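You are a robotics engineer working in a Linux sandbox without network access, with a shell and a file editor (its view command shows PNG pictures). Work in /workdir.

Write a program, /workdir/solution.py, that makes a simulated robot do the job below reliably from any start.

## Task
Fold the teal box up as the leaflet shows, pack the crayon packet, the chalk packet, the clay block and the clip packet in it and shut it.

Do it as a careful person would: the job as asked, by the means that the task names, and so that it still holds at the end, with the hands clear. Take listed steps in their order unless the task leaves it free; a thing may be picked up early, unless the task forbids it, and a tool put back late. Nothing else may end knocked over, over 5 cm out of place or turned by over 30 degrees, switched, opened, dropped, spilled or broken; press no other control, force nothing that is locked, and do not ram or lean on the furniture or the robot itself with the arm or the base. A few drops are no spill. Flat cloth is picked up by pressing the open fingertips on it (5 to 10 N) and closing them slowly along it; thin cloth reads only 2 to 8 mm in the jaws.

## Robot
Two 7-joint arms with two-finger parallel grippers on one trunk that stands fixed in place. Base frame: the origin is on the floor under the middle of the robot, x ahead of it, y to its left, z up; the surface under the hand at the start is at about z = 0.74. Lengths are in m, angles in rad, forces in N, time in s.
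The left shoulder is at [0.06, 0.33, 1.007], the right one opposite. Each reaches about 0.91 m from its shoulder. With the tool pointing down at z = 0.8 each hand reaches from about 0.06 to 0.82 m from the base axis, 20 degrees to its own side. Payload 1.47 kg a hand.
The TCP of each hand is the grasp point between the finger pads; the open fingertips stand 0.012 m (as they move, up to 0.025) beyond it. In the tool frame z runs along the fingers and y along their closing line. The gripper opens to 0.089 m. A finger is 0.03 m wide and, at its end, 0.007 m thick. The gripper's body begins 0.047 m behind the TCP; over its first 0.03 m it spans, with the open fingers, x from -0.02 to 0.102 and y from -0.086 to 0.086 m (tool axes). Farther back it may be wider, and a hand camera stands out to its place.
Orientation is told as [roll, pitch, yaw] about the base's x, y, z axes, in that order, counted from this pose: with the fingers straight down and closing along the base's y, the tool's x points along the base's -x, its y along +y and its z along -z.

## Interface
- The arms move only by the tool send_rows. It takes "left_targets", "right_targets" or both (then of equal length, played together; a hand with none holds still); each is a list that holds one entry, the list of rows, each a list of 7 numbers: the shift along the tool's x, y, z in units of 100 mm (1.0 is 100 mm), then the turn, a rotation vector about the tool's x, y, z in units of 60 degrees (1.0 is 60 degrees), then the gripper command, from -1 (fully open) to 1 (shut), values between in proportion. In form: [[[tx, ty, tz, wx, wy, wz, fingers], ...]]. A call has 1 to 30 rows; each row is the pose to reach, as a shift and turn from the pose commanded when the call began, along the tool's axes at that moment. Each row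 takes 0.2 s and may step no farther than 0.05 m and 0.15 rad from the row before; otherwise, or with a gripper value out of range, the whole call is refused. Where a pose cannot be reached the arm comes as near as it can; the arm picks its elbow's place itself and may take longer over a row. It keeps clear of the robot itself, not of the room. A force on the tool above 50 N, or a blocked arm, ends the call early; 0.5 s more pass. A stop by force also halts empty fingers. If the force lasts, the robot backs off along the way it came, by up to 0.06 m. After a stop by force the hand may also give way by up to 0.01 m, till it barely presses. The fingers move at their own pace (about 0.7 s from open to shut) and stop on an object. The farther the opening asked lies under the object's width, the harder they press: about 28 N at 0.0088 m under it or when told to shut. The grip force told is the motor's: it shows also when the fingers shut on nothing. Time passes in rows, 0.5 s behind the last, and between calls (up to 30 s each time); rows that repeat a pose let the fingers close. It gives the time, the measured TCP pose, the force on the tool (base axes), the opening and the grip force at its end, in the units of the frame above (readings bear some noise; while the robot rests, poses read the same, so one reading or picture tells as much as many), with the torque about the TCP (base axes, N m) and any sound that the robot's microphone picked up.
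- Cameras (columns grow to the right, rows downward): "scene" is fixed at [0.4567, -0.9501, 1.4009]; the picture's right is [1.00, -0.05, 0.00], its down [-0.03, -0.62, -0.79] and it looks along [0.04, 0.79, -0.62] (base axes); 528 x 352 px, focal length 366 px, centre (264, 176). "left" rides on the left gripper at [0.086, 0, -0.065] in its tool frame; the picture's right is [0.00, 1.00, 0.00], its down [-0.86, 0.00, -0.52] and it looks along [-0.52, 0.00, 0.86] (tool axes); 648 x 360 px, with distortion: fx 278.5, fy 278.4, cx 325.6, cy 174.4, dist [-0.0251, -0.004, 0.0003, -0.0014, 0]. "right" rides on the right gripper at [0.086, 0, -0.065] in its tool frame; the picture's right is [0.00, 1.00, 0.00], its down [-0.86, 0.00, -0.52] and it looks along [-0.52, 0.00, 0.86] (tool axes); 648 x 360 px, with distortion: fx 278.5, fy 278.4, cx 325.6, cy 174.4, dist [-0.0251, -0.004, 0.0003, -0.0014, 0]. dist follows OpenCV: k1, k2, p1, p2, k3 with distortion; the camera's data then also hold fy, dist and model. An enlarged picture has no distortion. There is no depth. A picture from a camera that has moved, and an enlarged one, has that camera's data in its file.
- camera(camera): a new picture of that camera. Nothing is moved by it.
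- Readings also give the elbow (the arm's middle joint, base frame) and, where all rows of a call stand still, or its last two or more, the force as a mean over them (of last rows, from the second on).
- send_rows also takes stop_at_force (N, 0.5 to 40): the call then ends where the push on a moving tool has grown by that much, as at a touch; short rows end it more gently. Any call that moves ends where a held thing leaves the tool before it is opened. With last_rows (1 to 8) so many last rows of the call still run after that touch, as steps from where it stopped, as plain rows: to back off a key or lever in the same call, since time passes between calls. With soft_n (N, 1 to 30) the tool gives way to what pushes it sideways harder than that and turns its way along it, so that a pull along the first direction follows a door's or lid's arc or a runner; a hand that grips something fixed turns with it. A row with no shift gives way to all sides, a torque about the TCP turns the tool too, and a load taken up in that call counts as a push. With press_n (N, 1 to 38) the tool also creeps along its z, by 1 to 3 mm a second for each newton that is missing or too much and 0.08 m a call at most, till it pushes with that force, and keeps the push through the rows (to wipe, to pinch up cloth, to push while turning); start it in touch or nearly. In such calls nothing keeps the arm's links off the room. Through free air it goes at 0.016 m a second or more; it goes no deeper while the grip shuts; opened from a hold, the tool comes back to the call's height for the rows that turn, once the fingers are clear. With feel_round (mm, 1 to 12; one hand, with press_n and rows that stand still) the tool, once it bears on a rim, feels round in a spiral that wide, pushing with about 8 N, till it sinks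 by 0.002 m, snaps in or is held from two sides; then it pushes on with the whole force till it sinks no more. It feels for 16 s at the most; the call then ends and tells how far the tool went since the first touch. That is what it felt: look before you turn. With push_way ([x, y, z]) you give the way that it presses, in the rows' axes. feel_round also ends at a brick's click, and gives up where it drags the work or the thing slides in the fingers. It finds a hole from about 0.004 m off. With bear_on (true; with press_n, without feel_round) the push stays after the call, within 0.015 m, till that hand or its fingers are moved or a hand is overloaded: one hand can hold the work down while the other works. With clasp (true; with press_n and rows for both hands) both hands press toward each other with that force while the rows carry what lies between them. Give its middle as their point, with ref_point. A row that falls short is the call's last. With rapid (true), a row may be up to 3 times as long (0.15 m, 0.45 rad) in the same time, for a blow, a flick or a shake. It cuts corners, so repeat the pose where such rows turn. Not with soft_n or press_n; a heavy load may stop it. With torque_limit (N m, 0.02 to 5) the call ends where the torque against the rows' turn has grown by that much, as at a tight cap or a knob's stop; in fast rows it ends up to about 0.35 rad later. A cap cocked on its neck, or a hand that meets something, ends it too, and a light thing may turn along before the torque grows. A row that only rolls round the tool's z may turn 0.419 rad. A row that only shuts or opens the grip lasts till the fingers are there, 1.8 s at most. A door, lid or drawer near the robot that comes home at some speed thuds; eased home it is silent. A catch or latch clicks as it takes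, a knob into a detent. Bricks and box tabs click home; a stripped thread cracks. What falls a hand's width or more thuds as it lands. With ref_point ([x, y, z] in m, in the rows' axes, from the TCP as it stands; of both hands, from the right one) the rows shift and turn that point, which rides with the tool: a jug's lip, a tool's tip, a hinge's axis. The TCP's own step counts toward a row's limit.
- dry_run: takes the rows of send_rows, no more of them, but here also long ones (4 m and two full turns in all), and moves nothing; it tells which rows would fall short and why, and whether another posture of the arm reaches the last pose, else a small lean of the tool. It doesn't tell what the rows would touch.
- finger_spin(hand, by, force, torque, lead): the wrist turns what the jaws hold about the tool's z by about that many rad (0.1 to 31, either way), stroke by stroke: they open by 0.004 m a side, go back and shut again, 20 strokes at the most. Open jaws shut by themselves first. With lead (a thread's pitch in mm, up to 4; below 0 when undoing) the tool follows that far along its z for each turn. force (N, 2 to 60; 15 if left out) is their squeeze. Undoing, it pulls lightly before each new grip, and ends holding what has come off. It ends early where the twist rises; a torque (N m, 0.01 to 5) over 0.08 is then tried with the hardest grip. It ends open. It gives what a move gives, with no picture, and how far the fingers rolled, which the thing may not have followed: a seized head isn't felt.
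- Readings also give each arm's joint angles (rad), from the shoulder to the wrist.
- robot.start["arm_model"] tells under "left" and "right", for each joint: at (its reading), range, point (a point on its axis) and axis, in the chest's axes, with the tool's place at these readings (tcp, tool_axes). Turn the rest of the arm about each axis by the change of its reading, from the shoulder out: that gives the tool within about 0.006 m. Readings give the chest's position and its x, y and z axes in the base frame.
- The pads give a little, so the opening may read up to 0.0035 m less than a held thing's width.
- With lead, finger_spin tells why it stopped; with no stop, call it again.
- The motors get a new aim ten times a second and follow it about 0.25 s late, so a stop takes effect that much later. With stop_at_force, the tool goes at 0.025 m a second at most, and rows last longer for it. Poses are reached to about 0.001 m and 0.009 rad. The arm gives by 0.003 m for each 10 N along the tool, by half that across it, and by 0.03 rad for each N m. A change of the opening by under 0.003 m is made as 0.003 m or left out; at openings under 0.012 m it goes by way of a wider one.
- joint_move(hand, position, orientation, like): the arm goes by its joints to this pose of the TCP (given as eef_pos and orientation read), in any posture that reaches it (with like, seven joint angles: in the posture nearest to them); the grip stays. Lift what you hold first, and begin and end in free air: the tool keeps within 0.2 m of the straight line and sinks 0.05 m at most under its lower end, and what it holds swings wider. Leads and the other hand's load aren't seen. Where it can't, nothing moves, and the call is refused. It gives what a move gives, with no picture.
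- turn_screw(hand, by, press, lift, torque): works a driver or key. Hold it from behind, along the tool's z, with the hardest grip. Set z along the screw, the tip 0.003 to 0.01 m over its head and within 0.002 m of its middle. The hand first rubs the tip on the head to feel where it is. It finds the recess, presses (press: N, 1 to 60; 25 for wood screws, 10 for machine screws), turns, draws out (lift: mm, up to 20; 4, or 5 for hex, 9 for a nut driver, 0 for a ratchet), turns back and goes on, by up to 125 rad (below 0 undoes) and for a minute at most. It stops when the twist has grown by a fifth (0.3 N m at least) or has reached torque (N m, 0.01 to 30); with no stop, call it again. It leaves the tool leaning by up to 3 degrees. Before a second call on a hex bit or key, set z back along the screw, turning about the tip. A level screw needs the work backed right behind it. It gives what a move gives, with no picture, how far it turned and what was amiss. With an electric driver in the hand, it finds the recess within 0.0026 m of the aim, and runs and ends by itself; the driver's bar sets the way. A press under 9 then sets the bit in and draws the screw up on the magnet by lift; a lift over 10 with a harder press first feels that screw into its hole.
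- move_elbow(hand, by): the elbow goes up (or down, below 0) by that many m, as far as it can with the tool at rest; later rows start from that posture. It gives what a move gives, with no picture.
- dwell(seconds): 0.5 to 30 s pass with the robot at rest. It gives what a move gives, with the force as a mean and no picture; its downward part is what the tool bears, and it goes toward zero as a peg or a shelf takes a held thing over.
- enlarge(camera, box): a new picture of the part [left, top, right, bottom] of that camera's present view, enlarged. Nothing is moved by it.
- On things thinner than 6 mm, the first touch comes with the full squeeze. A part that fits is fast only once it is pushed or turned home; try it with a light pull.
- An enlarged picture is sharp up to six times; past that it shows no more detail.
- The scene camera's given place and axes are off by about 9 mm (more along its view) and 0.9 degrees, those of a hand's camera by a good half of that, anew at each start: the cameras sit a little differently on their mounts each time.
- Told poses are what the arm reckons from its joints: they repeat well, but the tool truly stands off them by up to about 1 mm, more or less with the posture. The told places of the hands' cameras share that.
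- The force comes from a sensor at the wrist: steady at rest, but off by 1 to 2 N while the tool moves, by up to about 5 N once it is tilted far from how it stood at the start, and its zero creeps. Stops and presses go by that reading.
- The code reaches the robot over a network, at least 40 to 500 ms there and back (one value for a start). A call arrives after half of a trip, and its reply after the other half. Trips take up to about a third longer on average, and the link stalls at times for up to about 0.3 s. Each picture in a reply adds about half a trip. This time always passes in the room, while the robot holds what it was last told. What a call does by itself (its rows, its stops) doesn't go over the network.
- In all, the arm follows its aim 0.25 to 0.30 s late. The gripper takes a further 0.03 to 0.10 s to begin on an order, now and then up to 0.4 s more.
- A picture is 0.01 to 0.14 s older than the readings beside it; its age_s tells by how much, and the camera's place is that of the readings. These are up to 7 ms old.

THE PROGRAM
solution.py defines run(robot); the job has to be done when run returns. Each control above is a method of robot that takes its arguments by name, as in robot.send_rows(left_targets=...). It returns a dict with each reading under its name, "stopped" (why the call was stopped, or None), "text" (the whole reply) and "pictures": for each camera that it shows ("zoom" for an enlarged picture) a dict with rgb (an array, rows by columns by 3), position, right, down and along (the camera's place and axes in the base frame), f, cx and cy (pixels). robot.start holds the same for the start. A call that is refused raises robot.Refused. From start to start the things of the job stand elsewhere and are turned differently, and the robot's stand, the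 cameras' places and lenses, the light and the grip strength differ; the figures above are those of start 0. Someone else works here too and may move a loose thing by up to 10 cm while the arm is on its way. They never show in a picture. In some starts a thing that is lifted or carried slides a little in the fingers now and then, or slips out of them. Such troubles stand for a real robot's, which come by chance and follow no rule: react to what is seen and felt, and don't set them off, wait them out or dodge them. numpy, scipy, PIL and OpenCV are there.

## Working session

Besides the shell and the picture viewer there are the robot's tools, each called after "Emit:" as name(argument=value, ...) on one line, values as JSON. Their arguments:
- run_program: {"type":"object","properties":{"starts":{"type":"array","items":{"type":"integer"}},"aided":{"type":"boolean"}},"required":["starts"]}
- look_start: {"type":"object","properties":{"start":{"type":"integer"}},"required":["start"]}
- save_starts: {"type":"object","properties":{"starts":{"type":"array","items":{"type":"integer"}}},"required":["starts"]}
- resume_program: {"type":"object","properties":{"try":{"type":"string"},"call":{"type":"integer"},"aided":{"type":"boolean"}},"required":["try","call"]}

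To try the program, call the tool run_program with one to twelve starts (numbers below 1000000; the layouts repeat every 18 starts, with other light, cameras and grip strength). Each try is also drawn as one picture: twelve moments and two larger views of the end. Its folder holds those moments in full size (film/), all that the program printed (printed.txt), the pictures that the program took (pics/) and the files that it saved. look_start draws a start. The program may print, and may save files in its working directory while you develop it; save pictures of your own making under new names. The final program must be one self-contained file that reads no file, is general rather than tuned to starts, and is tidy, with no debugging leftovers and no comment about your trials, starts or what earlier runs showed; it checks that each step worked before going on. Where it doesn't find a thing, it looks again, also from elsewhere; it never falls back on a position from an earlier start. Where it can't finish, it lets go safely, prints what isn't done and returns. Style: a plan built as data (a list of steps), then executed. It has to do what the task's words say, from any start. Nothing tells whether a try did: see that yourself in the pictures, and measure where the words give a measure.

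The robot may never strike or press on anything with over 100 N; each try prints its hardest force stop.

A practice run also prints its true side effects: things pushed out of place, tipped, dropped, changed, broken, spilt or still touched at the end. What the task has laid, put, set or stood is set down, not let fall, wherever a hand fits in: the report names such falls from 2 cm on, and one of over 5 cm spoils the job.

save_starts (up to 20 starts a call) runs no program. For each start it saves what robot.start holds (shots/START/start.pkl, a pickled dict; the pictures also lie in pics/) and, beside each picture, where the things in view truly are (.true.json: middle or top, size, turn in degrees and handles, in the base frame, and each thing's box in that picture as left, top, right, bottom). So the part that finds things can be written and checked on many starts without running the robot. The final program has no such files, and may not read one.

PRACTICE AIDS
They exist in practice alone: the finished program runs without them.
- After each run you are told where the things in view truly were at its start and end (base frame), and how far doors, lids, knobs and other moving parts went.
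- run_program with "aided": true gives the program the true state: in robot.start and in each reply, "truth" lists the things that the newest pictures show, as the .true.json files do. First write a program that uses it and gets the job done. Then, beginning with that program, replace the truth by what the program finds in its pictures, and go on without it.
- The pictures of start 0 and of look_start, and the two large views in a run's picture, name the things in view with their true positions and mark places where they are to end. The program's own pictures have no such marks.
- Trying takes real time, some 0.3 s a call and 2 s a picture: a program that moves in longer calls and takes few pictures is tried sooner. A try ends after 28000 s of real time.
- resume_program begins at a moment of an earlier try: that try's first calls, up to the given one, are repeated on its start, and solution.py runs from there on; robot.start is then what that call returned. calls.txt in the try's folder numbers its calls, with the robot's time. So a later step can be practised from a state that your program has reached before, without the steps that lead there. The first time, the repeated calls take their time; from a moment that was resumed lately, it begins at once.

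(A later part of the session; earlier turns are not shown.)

```bash
cd /workdir; ls; cat lib1.py; echo ------; cat body.py
```

```text
body.py
lib0.py
lib1.py
mock.py
mont.py
pics
rect.py
runs
shots
solution.py
start0
topv.py
v
import numpy as np
from scipy.spatial.transform import Rotation as Rot
np.set_printoptions(precision=3,suppress=True,linewidth=200)
R0=np.diag([-1.,1,-1])
def ori2R(o): return Rot.from_euler('xyz',o).as_matrix()@R0
def rot(axis,deg):
    a=np.array(axis,float); return Rot.from_rotvec(a/np.linalg.norm(a)*np.radians(deg)).as_matrix()
def T(R,p):
    M=np.eye(4);M[:3,:3]=R;M[:3,3]=p;return M
TABLE=0.740
U,V,Z=np.eye(3)
def tipz(w): return 12+np.sqrt(55**2-(w/2-9)**2)-42.01
def aim(cam,lean=(0,0,0)):
    """fingers down, camera toward cam, body leaning toward lean (deg)"""
    l=np.array([lean[0],lean[1],0.]); cam=np.array(cam,float); cam=cam/np.linalg.norm(cam)
    return Rot.from_rotvec(np.radians(np.cross(Z,l))).as_matrix()@np.column_stack([cam,np.cross(-Z,cam),-Z])
def split(R):
    up=-R[:,2]; ax=np.cross(Z,up); n=np.linalg.norm(ax)
    lv=ax/n*np.arctan2(n,up[2]) if n>1e-9 else ax
    c=Rot.from_rotvec(-lv).as_matrix()@R[:,0]
    return lv,np.arctan2(c[1],c[0])
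def join(lv,az): return Rot.from_rotvec(lv).as_matrix()@aim([np.cos(az),np.sin(az),0])
SH={'left':np.array([0.06,0.33,1.007]),'right':np.array([0.06,-0.33,1.007])}
class Rig:
    def __init__(s,robot):
        s.robot=robot; s.r=robot.start; s.cmd={}; s.w={}; s.tr={}; s.push={}
        for h in('left','right'):
            s.cmd[h]=s.pose(h); w=s.r[h+'_gripper_width']*1000; s.w[h]=89 if w>88 else (0 if w<3 else w)
    def pose(s,h): return T(ori2R(s.r[h+'_orientation']),s.r[h+'_eef_pos'])
    def force(s,h): return np.array(s.r.get(h+'_mean force',s.r[h+'_contact_force']))
    def go(s,h,path,v=0.2,wv=0.7,hold=0,wait=0,**kw):
        rows=[(s.cmd[h],s.w[h])]*wait
        A,wa=s.cmd[h],s.w[h]
        for B,wb in path:
            B=A if B is None else B; wb=wa if wb is None else wb
            rv=Rot.from_matrix(A[:3,:3].T@B[:3,:3]).as_rotvec()
            k=max(1,int(np.ceil(np.linalg.norm(B[:3,3]-A[:3,3])/(v*0.2)-1e-6)),int(np.ceil(np.linalg.norm(rv)/(wv*0.2)-1e-6)))
            for j in range(1,k+1):
                f=j/k; rows.append((T(A[:3,:3]@Rot.from_rotvec(rv*f).as_matrix(),A[:3,3]*(1-f)+B[:3,3]*f),wa*(1-f)+wb*f))
            A,wa=B,wb
        rows+=[(A,wa)]*hold
        i=0
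        while i<len(rows):
            m=min(30,len(rows)-i)
            while max(Rot.from_matrix(s.cmd[h][:3,:3].T@P[:3,:3]).magnitude() for P,_ in rows[i:i+m])>2.9: m-=1
            L=[]
            for P,w in rows[i:i+m]:
                D=np.linalg.inv(s.cmd[h])@P
                L.append([float(x) for x in (*(D[:3,3]*10),*(Rot.from_matrix(D[:3,:3]).as_rotvec()/(np.pi/3)),np.clip(1-2*w/89,-1,1))])
            s.r=s.robot.send_rows(**{h+'_targets':[L]},**kw)
            s.cmd[h],s.w[h]=rows[i+m-1]
            extra=[l for l in s.r['text'].split('\n') if l and not l.startswith(('left_','right_','time_s','chest','left joints','right joints','truth','stops so far'))]
            if extra: print('   >>',' | '.join(extra)[:400])
            if s.r['stopped'] or 'press_n' in kw or 'soft_n' in kw:
                s.cmd[h]=s.pose(h)
                if s.r['stopped']: return s.r
            e=np.linalg.norm(s.pose(h)[:3,3]-s.cmd[h][:3,3])
            if e>0.016: print('OFF',h,e)
            i+=m
        return s.r
    def truth(s,cam=None):
        r=s.robot.camera(camera=cam) if cam else s.r; s.tr.update({t['name']:t for t in r['truth']}); now={t['name']:t for t in r['truth']}
        b=s.tr.get('teal box')
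        return 't=%.1f '%s.r['time_s']+str((b['centre'],b['yaw'],b['tilt']))+' '+', '.join('%s %.0f'%(''.join(x[0] for x in n[9:].split()),t['now']) for n,t in now.items() if 'now' in t and abs(t['now'])>0.5)
    def locate(s,cam=None):
        s.truth(cam); b=s.tr['teal box']; s.B=T(rot(Z,b['yaw']+180),[b['centre'][0],b['centre'][1],TABLE])
    def P(s,R,p,at):
        return s.B@T(R,(np.array(p,float)-R@np.array(at,float))/1000)
    def rep(s,tag,h,at=None):
        P=np.linalg.inv(s.B)@s.pose(h); w=s.r[h+'_gripper_width']*1000
        at=[0,0,tipz(w)] if at is None else at
        print(tag,h[0],(P[:3,3]*1000+P[:3,:3]@at).round(1),'w %.1f'%w,'F',(s.B[:3,:3].T@s.force(h)).round(1),s.truth())
    def turn_to(s,h,G):
        """camera azimuth change that keeps the last joint in range"""
        A=s.cmd[h]; az=lambda M:np.arctan2(*(M[:3,3]-SH[h])[1::-1])
        sg=1 if h=='left' else -1
        d=split(G[:3,:3])[1]-split(A[:3,:3])[1]
        j=s.r[h+'_joint angles'][6]
        return min((d+2*np.pi*k for k in(-2,-1,0,1,2)),key=lambda d:abs(j+sg*(d-(az(G)-az(A)))))
    def travel(s,h,G,w,z=0.86,v=0.22):
        A=s.cmd[h]; (l0,a0),(l1,_)=split(A[:3,:3]),split(G[:3,:3]); d=s.turn_to(h,G)
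        p0=A[:3,3].copy();p1=G[:3,3].copy(); p0[2]=max(p0[2],z); p1[2]=max(p1[2],z)
        n=int(max(np.linalg.norm(p1-p0)/(v*0.2),np.hypot(d,np.linalg.norm(l1-l0))/0.135))+1
        path=[(T(A[:3,:3],p0),None)]+[(T(join(l0+(l1-l0)*f,a0+d*f),p0+(p1-p0)*f),w) for f in np.arange(1,n+1)/n]+[(G,w)]
        return s.go(h,path,v=v*1.05,wv=0.74)
    def way(s,h,d): return [float(x) for x in s.cmd[h][:3,:3].T@s.B[:3,:3]@np.array(d,float)]
    def hold(s,h,p,lean,w=30,N=35,k=0.4,cam=None,z=0.86):
        lean=np.array(lean,float); R=aim(-lean if cam is None else cam,lean); a=np.linalg.norm(lean)
        at=[14.5*np.sign(R[2,0]*-1) if abs(R[2,0])>0.05 else 0,0,tipz(w)]
        s.travel(h,s.P(R,[p[0],p[1],9],at),w,z=z)
        s.go(h,[(s.P(R,[p[0],p[1],2],at),w)],v=0.02)
        rad=s.pose(h)[:3,3]-SH[h]; rad[2]=0; d=-Z-k*rad/np.linalg.norm(rad); d/=np.linalg.norm(d)
        s.push[h]=d
        s.go(h,[],hold=8,press_n=N,bear_on=True,push_way=[float(x) for x in s.cmd[h][:3,:3].T@d]); s.rep('hold',h,at)
    def shift(s,h,d,w=None,sync=False,**kw):
        G=s.cmd[h].copy(); G[:3,3]+=np.array(d)/1000; s.go(h,[(G,w)],**kw)
        if sync: s.cmd[h]=s.pose(h)
    def unhold(s,h):
        p=s.pose(h)[:3,3]-SH[h]; p[2]=0
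        s.shift(h,(Z+0.4*p/np.linalg.norm(p))*28,w=min(89,s.w[h]+8),sync=True,v=0.05,hold=1); s.rep('unhold',h)
    def rise(s,h,dz=60,w=None):
        G=s.cmd[h].copy(); G[2,3]+=dz/1000; s.go(h,[(G,w)],v=0.15)
def padpt(R,side,w,back=0):
    """tip edge of the pad of the finger on that side"""
    return [0,np.sign(R[:,1]@side)*(w/2+back),tipz(w)]
def prise(g,h,H,o,L,cam,P=13,top=35,w=44,z=0.86):
    H=np.array(H,float); R=aim(cam,6*o); at=padpt(R,o,w)
    g.travel(h,g.P(R,H+o*(L+5)+Z*8,at),w,z=z)
    g.go(h,[(g.P(R,H+o*(L+5)-Z*0.3,at),w),(g.P(R,H+o*(L-2)-Z*0.3,at),w)],v=0.02); g.rep('at edge',h,at)
    C=g.cmd[h]
    path=[]
    for t in np.radians(np.linspace(0,top,9)[1:]):
        G=C.copy(); G[:3,3]+=g.B[:3,:3]@(o*L*(np.cos(t)-1)+Z*L*np.sin(t))/1000; path.append((G,w))
    g.go(h,path,wait=5,press_n=P,push_way=g.way(h,-o)); g.rep('prised',h,at)
    t=np.radians(top); g.shift(h,g.B[:3,:3]@(o*(L*(1-np.cos(t))+15)-Z*L*np.sin(t)*0.3),sync=True,v=0.08,hold=1); g.rep('let go',h,at)
def overfold(g,h,H,o,L,cam,top=140,w=30,r=None,start=12):
    H=np.array(H,float); r=r or L-11
    path=[]
    for th in np.arange(start,top+0.1,(top-start)/16):
        t=np.radians(th); R=aim(cam,o*np.interp(th,[20,60],[6,12])); at=padpt(R,o,w)
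        edge=o*(L*np.cos(t)+1.5*np.sin(t))+Z*(1.5+L*np.sin(t)-1.5*np.cos(t))
        face=o*(r*np.cos(t)+1.5*np.sin(t))+Z*(1.5+r*np.sin(t)-1.5*np.cos(t))
        p=edge+R[:,2]*min(L-r,edge[2]-2) if th<90-np.interp(th,[20,60],[6,12]) else face
        if not path: path.append((g.P(R,H+p+o*7,at),w))
        path.append((g.P(R,H+p,at),w))
    g.go(h,path,v=0.06,hold=1); g.rep('over',h,at)
    g.go(h,[path[-3],path[-6],(g.P(R,H+o*15+Z*(L+2),at),w),(g.P(R,H+o*20+Z*(L+25),at),w)],v=0.1); g.rep('back',h,at)

def ear(g,h,o,e,cam,zt=21,z=0.86):
    H=o*101.5+e*83.2; R=aim(cam)
    def pt(x,y,w,zz=zt): return (g.P(R,H-o*x+e*y+Z*zz,padpt(R,-o,w)),w)
    g.travel(h,pt(-39,42,0,60)[0],0,z=z)
    g.go(h,[pt(-39,42,0),pt(-10,42,0),pt(10,38,20),pt(25,27,52),pt(32,5,58)],v=0.07); g.rep('ear 105',h)
    g.go(h,[pt(28,-22,54),pt(20,-28,42),pt(10,-30,22),pt(2,-30,4)],v=0.05,hold=2); g.rep('pinched',h)
    g.go(h,[pt(8,-30,20),pt(20,-25,44),pt(28,-10,54),pt(28,0,54,78)],v=0.1); g.rep('ear done',h)
def roll(g,h,cam):
    R=aim(cam)
    def pt(v,z,w): return (g.P(R,[0,v,z],padpt(R,-V,w)),w)
    path=[pt(215,45,0),pt(215,8,0)]
    for t in np.radians(np.arange(15,91,12.5)): path.append(pt(86.5+110*np.cos(t)+15,max(8,110*np.sin(t)-25),0))
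    g.go(h,path,v=0.08); g.rep('front up',h)
    for v,z,w in((77.5,80,20),(55,75,38),(48,57,44),(50,37,40),(54,18,35),(66,15,23),(76,15,12),(80,15,6)):
        g.go(h,[pt(v,z,w)],v=0.05,hold=1); g.rep('roll',h)
    g.go(h,[pt(68,15,30),pt(68,80,30)],v=0.08,hold=1); g.rep('rolled',h)
------
def run(robot):
    g=Rig(robot); g.locate('right'); h='right'; g.w[h]=44
    o=-U; L=53; cam=-V
    prise(g,h,[-101.5,50,0],o,L,cam,top=52,z=0.74); g.locate()
    H=np.array([-101.5,-20,0]); r=39; w=30
    def pt(th,w=w,out=0,dz=0):
        t=np.radians(th); l=12; R=aim(cam,o*l); at=padpt(R,o,w)
        edge=o*(L*np.cos(t)+1.5*np.sin(t))+Z*(1.5+L*np.sin(t)-1.5*np.cos(t))
        face=o*(r*np.cos(t)+1.5*np.sin(t))+Z*(1.5+r*np.sin(t)-1.5*np.cos(t))
        p=edge+R[:,2]*min(L-r,edge[2]-4) if th<90-l else face
        return (g.P(R,H+p+o*out+Z*dz,at),w)
    def mv(a,b,tag='',**k):
        g.go(h,[pt(t) for t in np.linspace(a,b,int(abs(b-a)/12)+2)],v=0.08,hold=1); g.rep((tag,b),h)
    g.go(h,[pt(18,out=9)],v=0.06)
    mv(18,70)
    for s in(5,10,20,30):
        mv(70,158); g.r=robot.dwell(seconds=s); g.rep(('dwell',s),h); mv(158,70,'rel')
    g.go(h,[pt(70,dz=40)])
    g.unhold('left'); g.hold('left',[0,70],25*V,w=60,z=0.76); g.locate()
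    e=-V; H=o*101.5+e*83.2; R=aim(cam)
    def pt(x,y,w,zz=21): return (g.P(R,H-o*x+e*y+Z*zz,padpt(R,-o,w)),w)
    g.travel(h,pt(-52,38,0,60)[0],0,z=0.82)
    g.go(h,[pt(-52,38,0),pt(-10,42,0),pt(13,38,16),pt(30,27,44),pt(38,5,52)],v=0.07); g.rep('ear 105',h)
    g.go(h,[pt(32,-22,44),pt(20,-28,30),pt(10,-30,16),pt(2,-30,4)],v=0.05,hold=2); g.rep('pinched',h)
    g.go(h,[pt(8,-30,16),pt(22,-25,34),pt(34,-10,46),pt(34,22,46),pt(34,22,46,78)],v=0.1); g.rep('ear done',h)
```

```bash
cd /workdir; cat mock.py; ls runs/029; cat runs/029/printed.txt | head -100
```

```text
"""kinematic stand-in: checks row limits, reach, joint ranges and hand-to-hand clearance"""
import numpy as np,pickle,json,sys,runpy
from scipy.spatial.transform import Rotation as Rot
R0=np.diag([-1.,1,-1])
class Refused(Exception): pass
def rv(a,t):
    K=np.array([[0,-a[2],a[1]],[a[2],0,-a[0]],[-a[1],a[0],0]]); return np.eye(3)+np.sin(t)*K+(1-np.cos(t))*K@K
class Arm:
    def __init__(s,m,c):
        s.at=np.array(m['at']); s.ax=np.array(m['axis']); s.ax/=np.linalg.norm(s.ax,axis=1)[:,None]; s.pt=np.array(m['point'])+c; s.rg=np.array(m['range'])
        s.tcp=np.array(m['tcp'])+c; s.R=np.array(m['tool_axes']).T; s.q=s.at.copy()
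    def fk(s,q):
        R=np.eye(3);p=np.zeros(3);A=[];P=[]
        for i in range(7):
            A.append(R@s.ax[i]);P.append(R@s.pt[i]+p)
            r=rv(s.ax[i],q[i]-s.at[i]); p=p+R@(s.pt[i]-r@s.pt[i]); R=R@r
        M=np.eye(4);M[:3,:3]=R@s.R;M[:3,3]=R@s.tcp+p
        return M,np.array(A),np.array(P)
    def ik(s,G):
        q=s.q.copy()
        for it in range(25):
            M,A,P=s.fk(q); e=np.r_[G[:3,3]-M[:3,3],0.3*Rot.from_matrix(G[:3,:3]@M[:3,:3].T).as_rotvec()]
            if np.abs(e).max()<1e-4 and it>0: break
            J=np.vstack([np.cross(A,M[:3,3]-P).T,0.3*A.T]); Ji=J.T@np.linalg.inv(J@J.T+1e-4*np.eye(6)); dq=Ji@e
            if it==0:
                up=np.r_[np.cross(A[:3],P[3]-P[:3])[:,2],0,0,0,0]; dq+=(np.eye(7)-Ji@J)@up*0.5
            q=np.clip(q+dq*min(1,0.3/np.abs(dq).max()),s.rg[:,0],s.rg[:,1])
        s.q=q; return np.linalg.norm(e[:3]),np.linalg.norm(e[3:])/0.3
def tipz(w): return 12+np.sqrt(55**2-(w/2-9)**2)-42.01
def boxes(w):
    t=tipz(w); h=w/2
    B=[]
    for sg in(-1,1):
        B+=[(-15,15,*sorted((sg*h,sg*(h+6))),t-9,t),(-16,16,*sorted((sg*h,sg*(h+15))),t-48,t-9),(-16,16,*sorted((sg*h,sg*(h+30))),t-58,t-48)]
    B+=[(-20,20,-min(55+h,86),min(55+h,86),-80,t-58),(-40,40,-55,55,-150,-48),(20,104,-22,22,-85,-47),(-62,-20,-20,20,-125,-70),(-48,48,-48,48,-290,-150)]
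    return np.array(B,float)
def cloud(M,w):
    pts=[]
    for b in boxes(w):
        g=[np.linspace(b[2*i],b[2*i+1],int((b[2*i+1]-b[2*i])/14)+2) for i in range(3)]
        pts.append(np.stack(np.meshgrid(*g),-1).reshape(-1,3))
    return np.vstack(pts)/1000@M[:3,:3].T+M[:3,3]
def dist(M,w,pts):
    p=(pts-M[:3,3])@M[:3,:3]*1000; b=boxes(w)
    d=np.maximum(b[None,:,0::2]-p[:,None],p[:,None]-b[None,:,1::2])
    return (np.linalg.norm(np.maximum(d,0),axis=2)+np.minimum(d.max(2),0)).min()
class Robot:
    Refused=Refused
    def __init__(s,n):
        s.start=pickle.load(open(f'/workdir/shots/{n}/start.pkl','rb')); s.n=n
        tr={}
        for c in('scene','left','right'):
            for t in json.load(open(f'/workdir/shots/{n}/pics/000_{c}.true.json'))['things']: tr[t['name']]=t
        s.tr=list(tr.values()); s.start['truth']=s.tr
        s.arm={h:Arm(s.start['arm_model'][h],np.array(s.start['chest position'])) for h in('left','right')}
        s.cmd={}; s.w={h:89. for h in s.arm}; s.t=0; s.calls=0
        for h in s.arm:
            M=np.eye(4);M[:3,:3]=Rot.from_euler('xyz',s.start[h+'_orientation']).as_matrix()@R0;M[:3,3]=s.start[h+'_eef_pos']; s.cmd[h]=M
    def reply(s):
        r={'stopped':None,'text':'','time_s':s.t,'truth':s.tr,'pictures':{}}
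        for h,a in s.arm.items():
            M=s.cmd[h]; r.update({h+'_eef_pos':list(M[:3,3]),h+'_orientation':list(Rot.from_matrix(M[:3,:3]@R0).as_euler('xyz')),h+'_contact_force':[0,0,0],h+'_torque':[0,0,0],h+'_gripper_width':s.w[h]/1000,h+'_grip_force':0,h+'_joint angles':list(a.q)})
        return r
    def camera(s,camera): s.calls+=1; return dict(s.reply(),pictures=s.start['pictures'])
    def dwell(s,seconds): s.t+=seconds; s.calls+=1; return s.reply()
    def send_rows(s,left_targets=None,right_targets=None,**kw):
        json.dumps([left_targets,right_targets,kw])
        rows={h:np.array(t[0]) for h,t in(('left',left_targets),('right',right_targets)) if t}; base=dict(s.cmd); s.calls+=1
        n=len(next(iter(rows.values()))); assert 1<=n<=30; worst={}
        def note(k,v): worst[k]=min(worst.get(k,1e9),v)
        for i in range(n):
            for h,L in rows.items():
                D=np.eye(4);D[:3,:3]=Rot.from_rotvec(L[i,3:6]*np.pi/3).as_matrix();D[:3,3]=L[i,:3]/10; G=base[h]@D; S=np.linalg.inv(s.cmd[h])@G
                r=Rot.from_matrix(S[:3,:3]).as_rotvec()
                if np.linalg.norm(S[:3,3])>0.05 or np.linalg.norm(r)>(0.419 if np.abs(r[:2]).max()<1e-4 else 0.15): raise Refused('step %s'%h)
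                e=s.arm[h].ik(G); s.cmd[h]=G; s.w[h]=(1-L[i,6])*44.5
                if e[0]>0.002 or e[1]>0.02: note(h+' short mm',-e[0]*1000); note(h+' short deg',-np.degrees(e[1]))
                q=s.arm[h].q
                if abs(q[6])>2.85: note(h+' j7',-abs(q[6]))
                if q[3]<3.2 and np.linalg.norm(s.arm[h].fk(q)[2][4]-s.arm[h].pt[0])>0.635: note(h+' stretched',-np.linalg.norm(s.arm[h].fk(q)[2][4]-s.arm[h].pt[0]))
                c=cloud(G,s.w[h]); 
                if c[:,2].min()<0.7365: note(h+' under table',c[:,2].min())
            d=dist(s.cmd['left'],s.w['left'],cloud(s.cmd['right'],s.w['right']))
            if d<20: note('hands',d)
            P={h:s.arm[h].fk(s.arm[h].q)[2] for h in s.arm}
            seg={h:np.vstack([np.linspace(P[h][3],P[h][4],12),np.linspace(P[h][4],P[h][6],4)]) for h in P}
            d=min(np.linalg.norm(seg['left'][:,None]-seg['right'][None],axis=2).min()*1000-100,dist(s.cmd['left'],s.w['left'],seg['right'])-50,dist(s.cmd['right'],s.w['right'],seg['left'])-50)
            if d<25: note('arms',d)
        s.t+=0.2*n+0.6
        if worst: print('   MOCK call',s.calls,'t=%.0f'%s.t,{k:round(float(v),3) for k,v in worst.items()})
        return s.reply()
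if __name__=='__main__':
    for n in sys.argv[1:]:
        r=Robot(int(n)); runpy.run_path('/workdir/solution.py')['run'](r); print('== start',n,'calls',r.calls,'t %.0f'%r.t)ls: cannot access 'runs/029': No such file or directory
cat: runs/029/printed.txt: No such file or directory
```

```bash
cd /workdir; ls; ls runs 2>/dev/null | tail -5; ls runs/* | tail -30; ls v pics | head -50; ls start0 start0/pics
```

```text
body.py
lib0.py
lib1.py
mock.py
mont.py
pics
rect.py
runs
shots
solution.py
start0
topv.py
v
025_start9
026_start9
027_start9
028_start9
029_start9
calls.txt
film
film.png
pics
printed.txt
solution.py

runs/027_start9:
calls.txt
film
film.png
pics
printed.txt
solution.py

runs/028_start9:
calls.txt
film
film.png
pics
printed.txt
solution.py

runs/029_start9:
calls.txt
film
film.png
pics
printed.txt
solution.py
pics:

v:
a.png
m_scene0.png
m_scene1.png
ortho0.png
ortho1.png
ortho2.png
top0.png
top1.png
start0:
pics

start0/pics:
000_left.json
000_left.png
000_right.json
000_right.png
000_scene.json
000_scene.png
```

View /workdir/runs/029_start9/film.png

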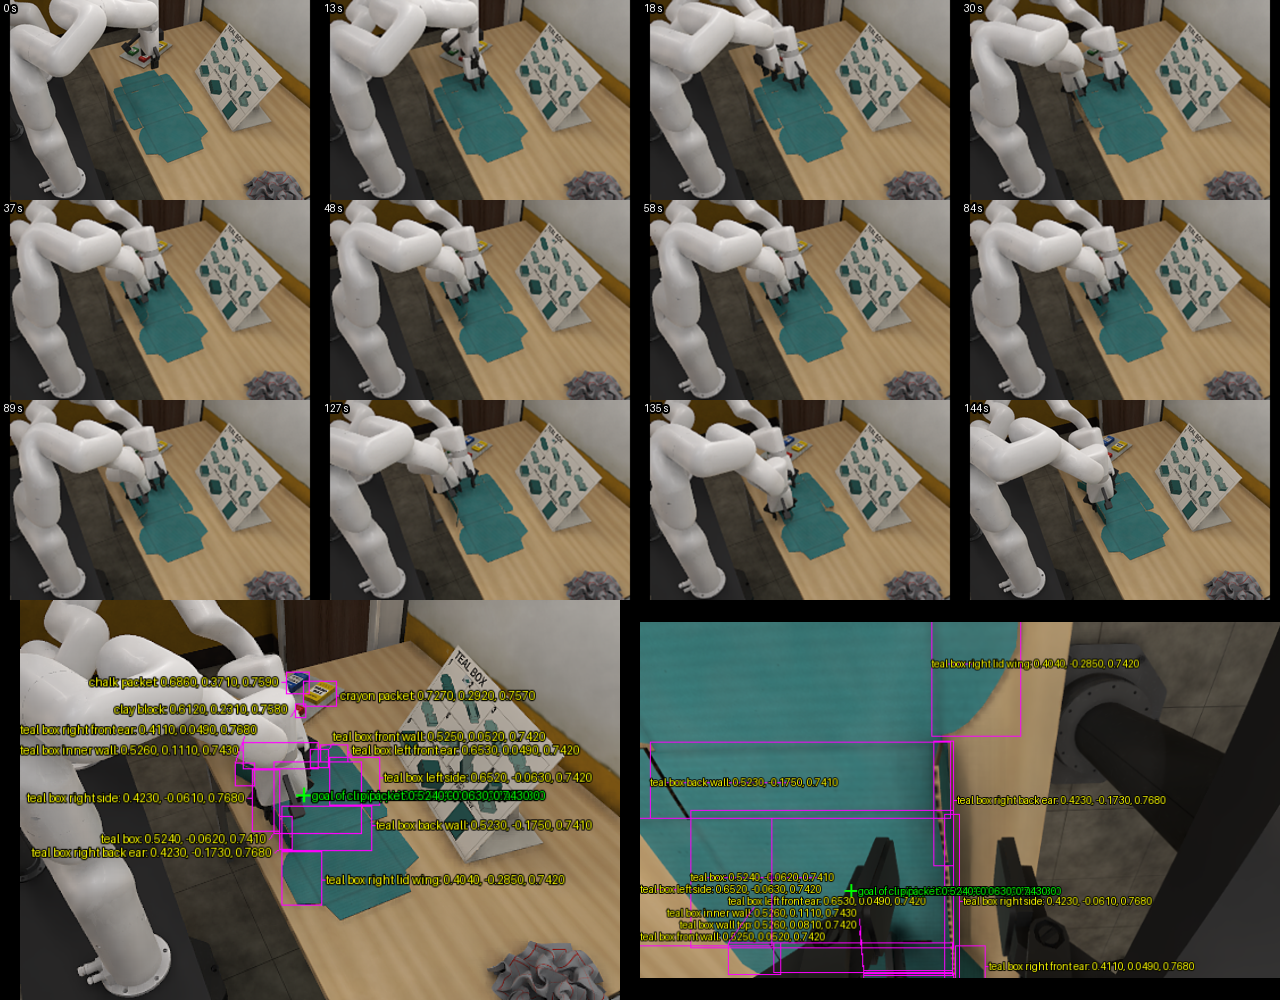

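```bash
cd /workdir; cat runs/029_start9/printed.txt; ls runs/029_start9/film
```

```text
at edge r [-153.2   50.4    1.1] w 44.8 F [-2.9  0.2  4.3] t=25.3 ([0.515, -0.069, 0.741], 178.0, 0) 
prised r [-133.7   50.4   41.1] w 45.5 F [-7.3 -0.1  2.3] t=28.5 ([0.515, -0.069, 0.741], 179.0, 0) rs 48
let go r [-164.4   49.5   28.5] w 44.1 F [0.2 0.1 0. ] t=29.9 ([0.515, -0.069, 0.741], 179.0, 0) rs 20
('', 70) r [-106.2  -20.    40.3] w 29.7 F [-4.8 -0.1  2. ] t=34.5 ([0.515, -0.069, 0.741], 179.0, 0) rs 66
('', 158) r [-54.2 -20.3  26.9] w 30.4 F [-9.3 -4.3 17.2] t=37.1 ([0.515, -0.069, 0.741], 179.0, 0) rs 145, rbe -21, rfe -21
('dwell', 5) r [-52.6 -20.2  24.4] w 29.7 F [-7.1 -2.9 12. ] t=42.7 ([0.515, -0.069, 0.741], 179.0, 0) rs 150, rbe -43, rfe -43
('rel', 70) r [-103.2  -20.    40.1] w 28.7 F [0.2 0.1 0.1] t=45.3 ([0.515, -0.069, 0.741], 179.0, 0) rs 87, rbe -19, rfe -19
('', 158) r [-52.7 -20.3  25. ] w 30.1 F [-7.2 -2.9 12.4] t=47.9 ([0.515, -0.069, 0.741], 179.0, 0) rs 149, rbe -36, rfe -36
('dwell', 10) r [-52.2 -20.4  23.5] w 29.7 F [-5.7 -1.9  8.8] t=58.5 ([0.515, -0.069, 0.741], 179.0, 0) rs 152, rbe -51, rfe -51
('rel', 70) r [-103.   -19.9   40.3] w 28.7 F [-0.   0.1  0.1] t=61.1 ([0.515, -0.069, 0.741], 179.0, 0) rs 91, rbe -27, rfe -27
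('', 158) r [-52.4 -20.   24.3] w 29.7 F [-6.1 -2.   9.6] t=63.7 ([0.515, -0.069, 0.741], 179.0, 0) rs 151, rbe -43, rfe -43
('dwell', 20) r [-51.6 -20.2  23.6] w 29.7 F [-5.1 -1.6  7.9] t=84.3 ([0.516, -0.069, 0.741], 179.0, 0) rs 152, rbe -50, rfe -50
('rel', 70) r [-103.3  -20.1   39.9] w 28.7 F [0.1 0.1 0.2] t=86.9 ([0.516, -0.069, 0.741], 179.0, 0) rs 91, rbe -27, rfe -27
('', 158) r [-52.3 -20.5  24.2] w 29.7 F [-5.9 -2.7  9.6] t=89.5 ([0.516, -0.069, 0.741], 179.0, 0) rs 151, rbe -44, rfe -44
('dwell', 30) r [-51.5 -20.1  23.2] w 29.7 F [-4.8 -2.   7.7] t=120.0 ([0.516, -0.069, 0.741], 178.0, 0) rs 152, rbe -51, rfe -51
('rel', 70) r [-103.1  -20.5   40.1] w 28.7 F [0.1 0.1 0.1] t=122.7 ([0.516, -0.069, 0.741], 178.0, 0) rs 91, rbe -28, rfe -28
OFF left 0.02896849675769127
unhold l [56.7 36.7  9.7] w 39.9 F [ 0.3  0.3 -0.1] t=125.6 ([0.516, -0.069, 0.742], 178.0, 0) rs 91, rbe -28, rfe -28
hold l [-1.5 68.7  2. ] w 63.3 F [-2.4  2.  29.6] t=130.2 ([0.516, -0.069, 0.741], 178.0, 0) rs 91, rbe -28, rfe -28
ear 105 r [ -92.6 -101.2   21.6] w 52.8 F [-12.4 -24.1  12. ] t=134.9 ([0.524, -0.062, 0.747], 180.0, 4) rbe 33, fw 4, rs 116, rfe -28, bw -16, lfe 4
pinched r [-102.   -53.3   21. ] w 34.3 F [ 0.1 -0.2  1.3] t=137.1 ([0.524, -0.061, 0.741], 179.0, 0) fw 1, rbe 6, rs 90, rfe -28, lfe 1
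ear done r [ -90.9 -104.9   78.1] w 46.5 F [0.2 0.2 0. ] t=144.2 ([0.524, -0.062, 0.741], 179.0, 0) fw 1, rbe 3, rs 91, rfe -28, lfe 1
00_0s.png
01_13s.png
02_18s.png
03_30s.png
04_37s.png
05_48s.png
06_58s.png
07_84s.png
08_89s.png
09_127s.png
10_135s.png
11_144s.png
```

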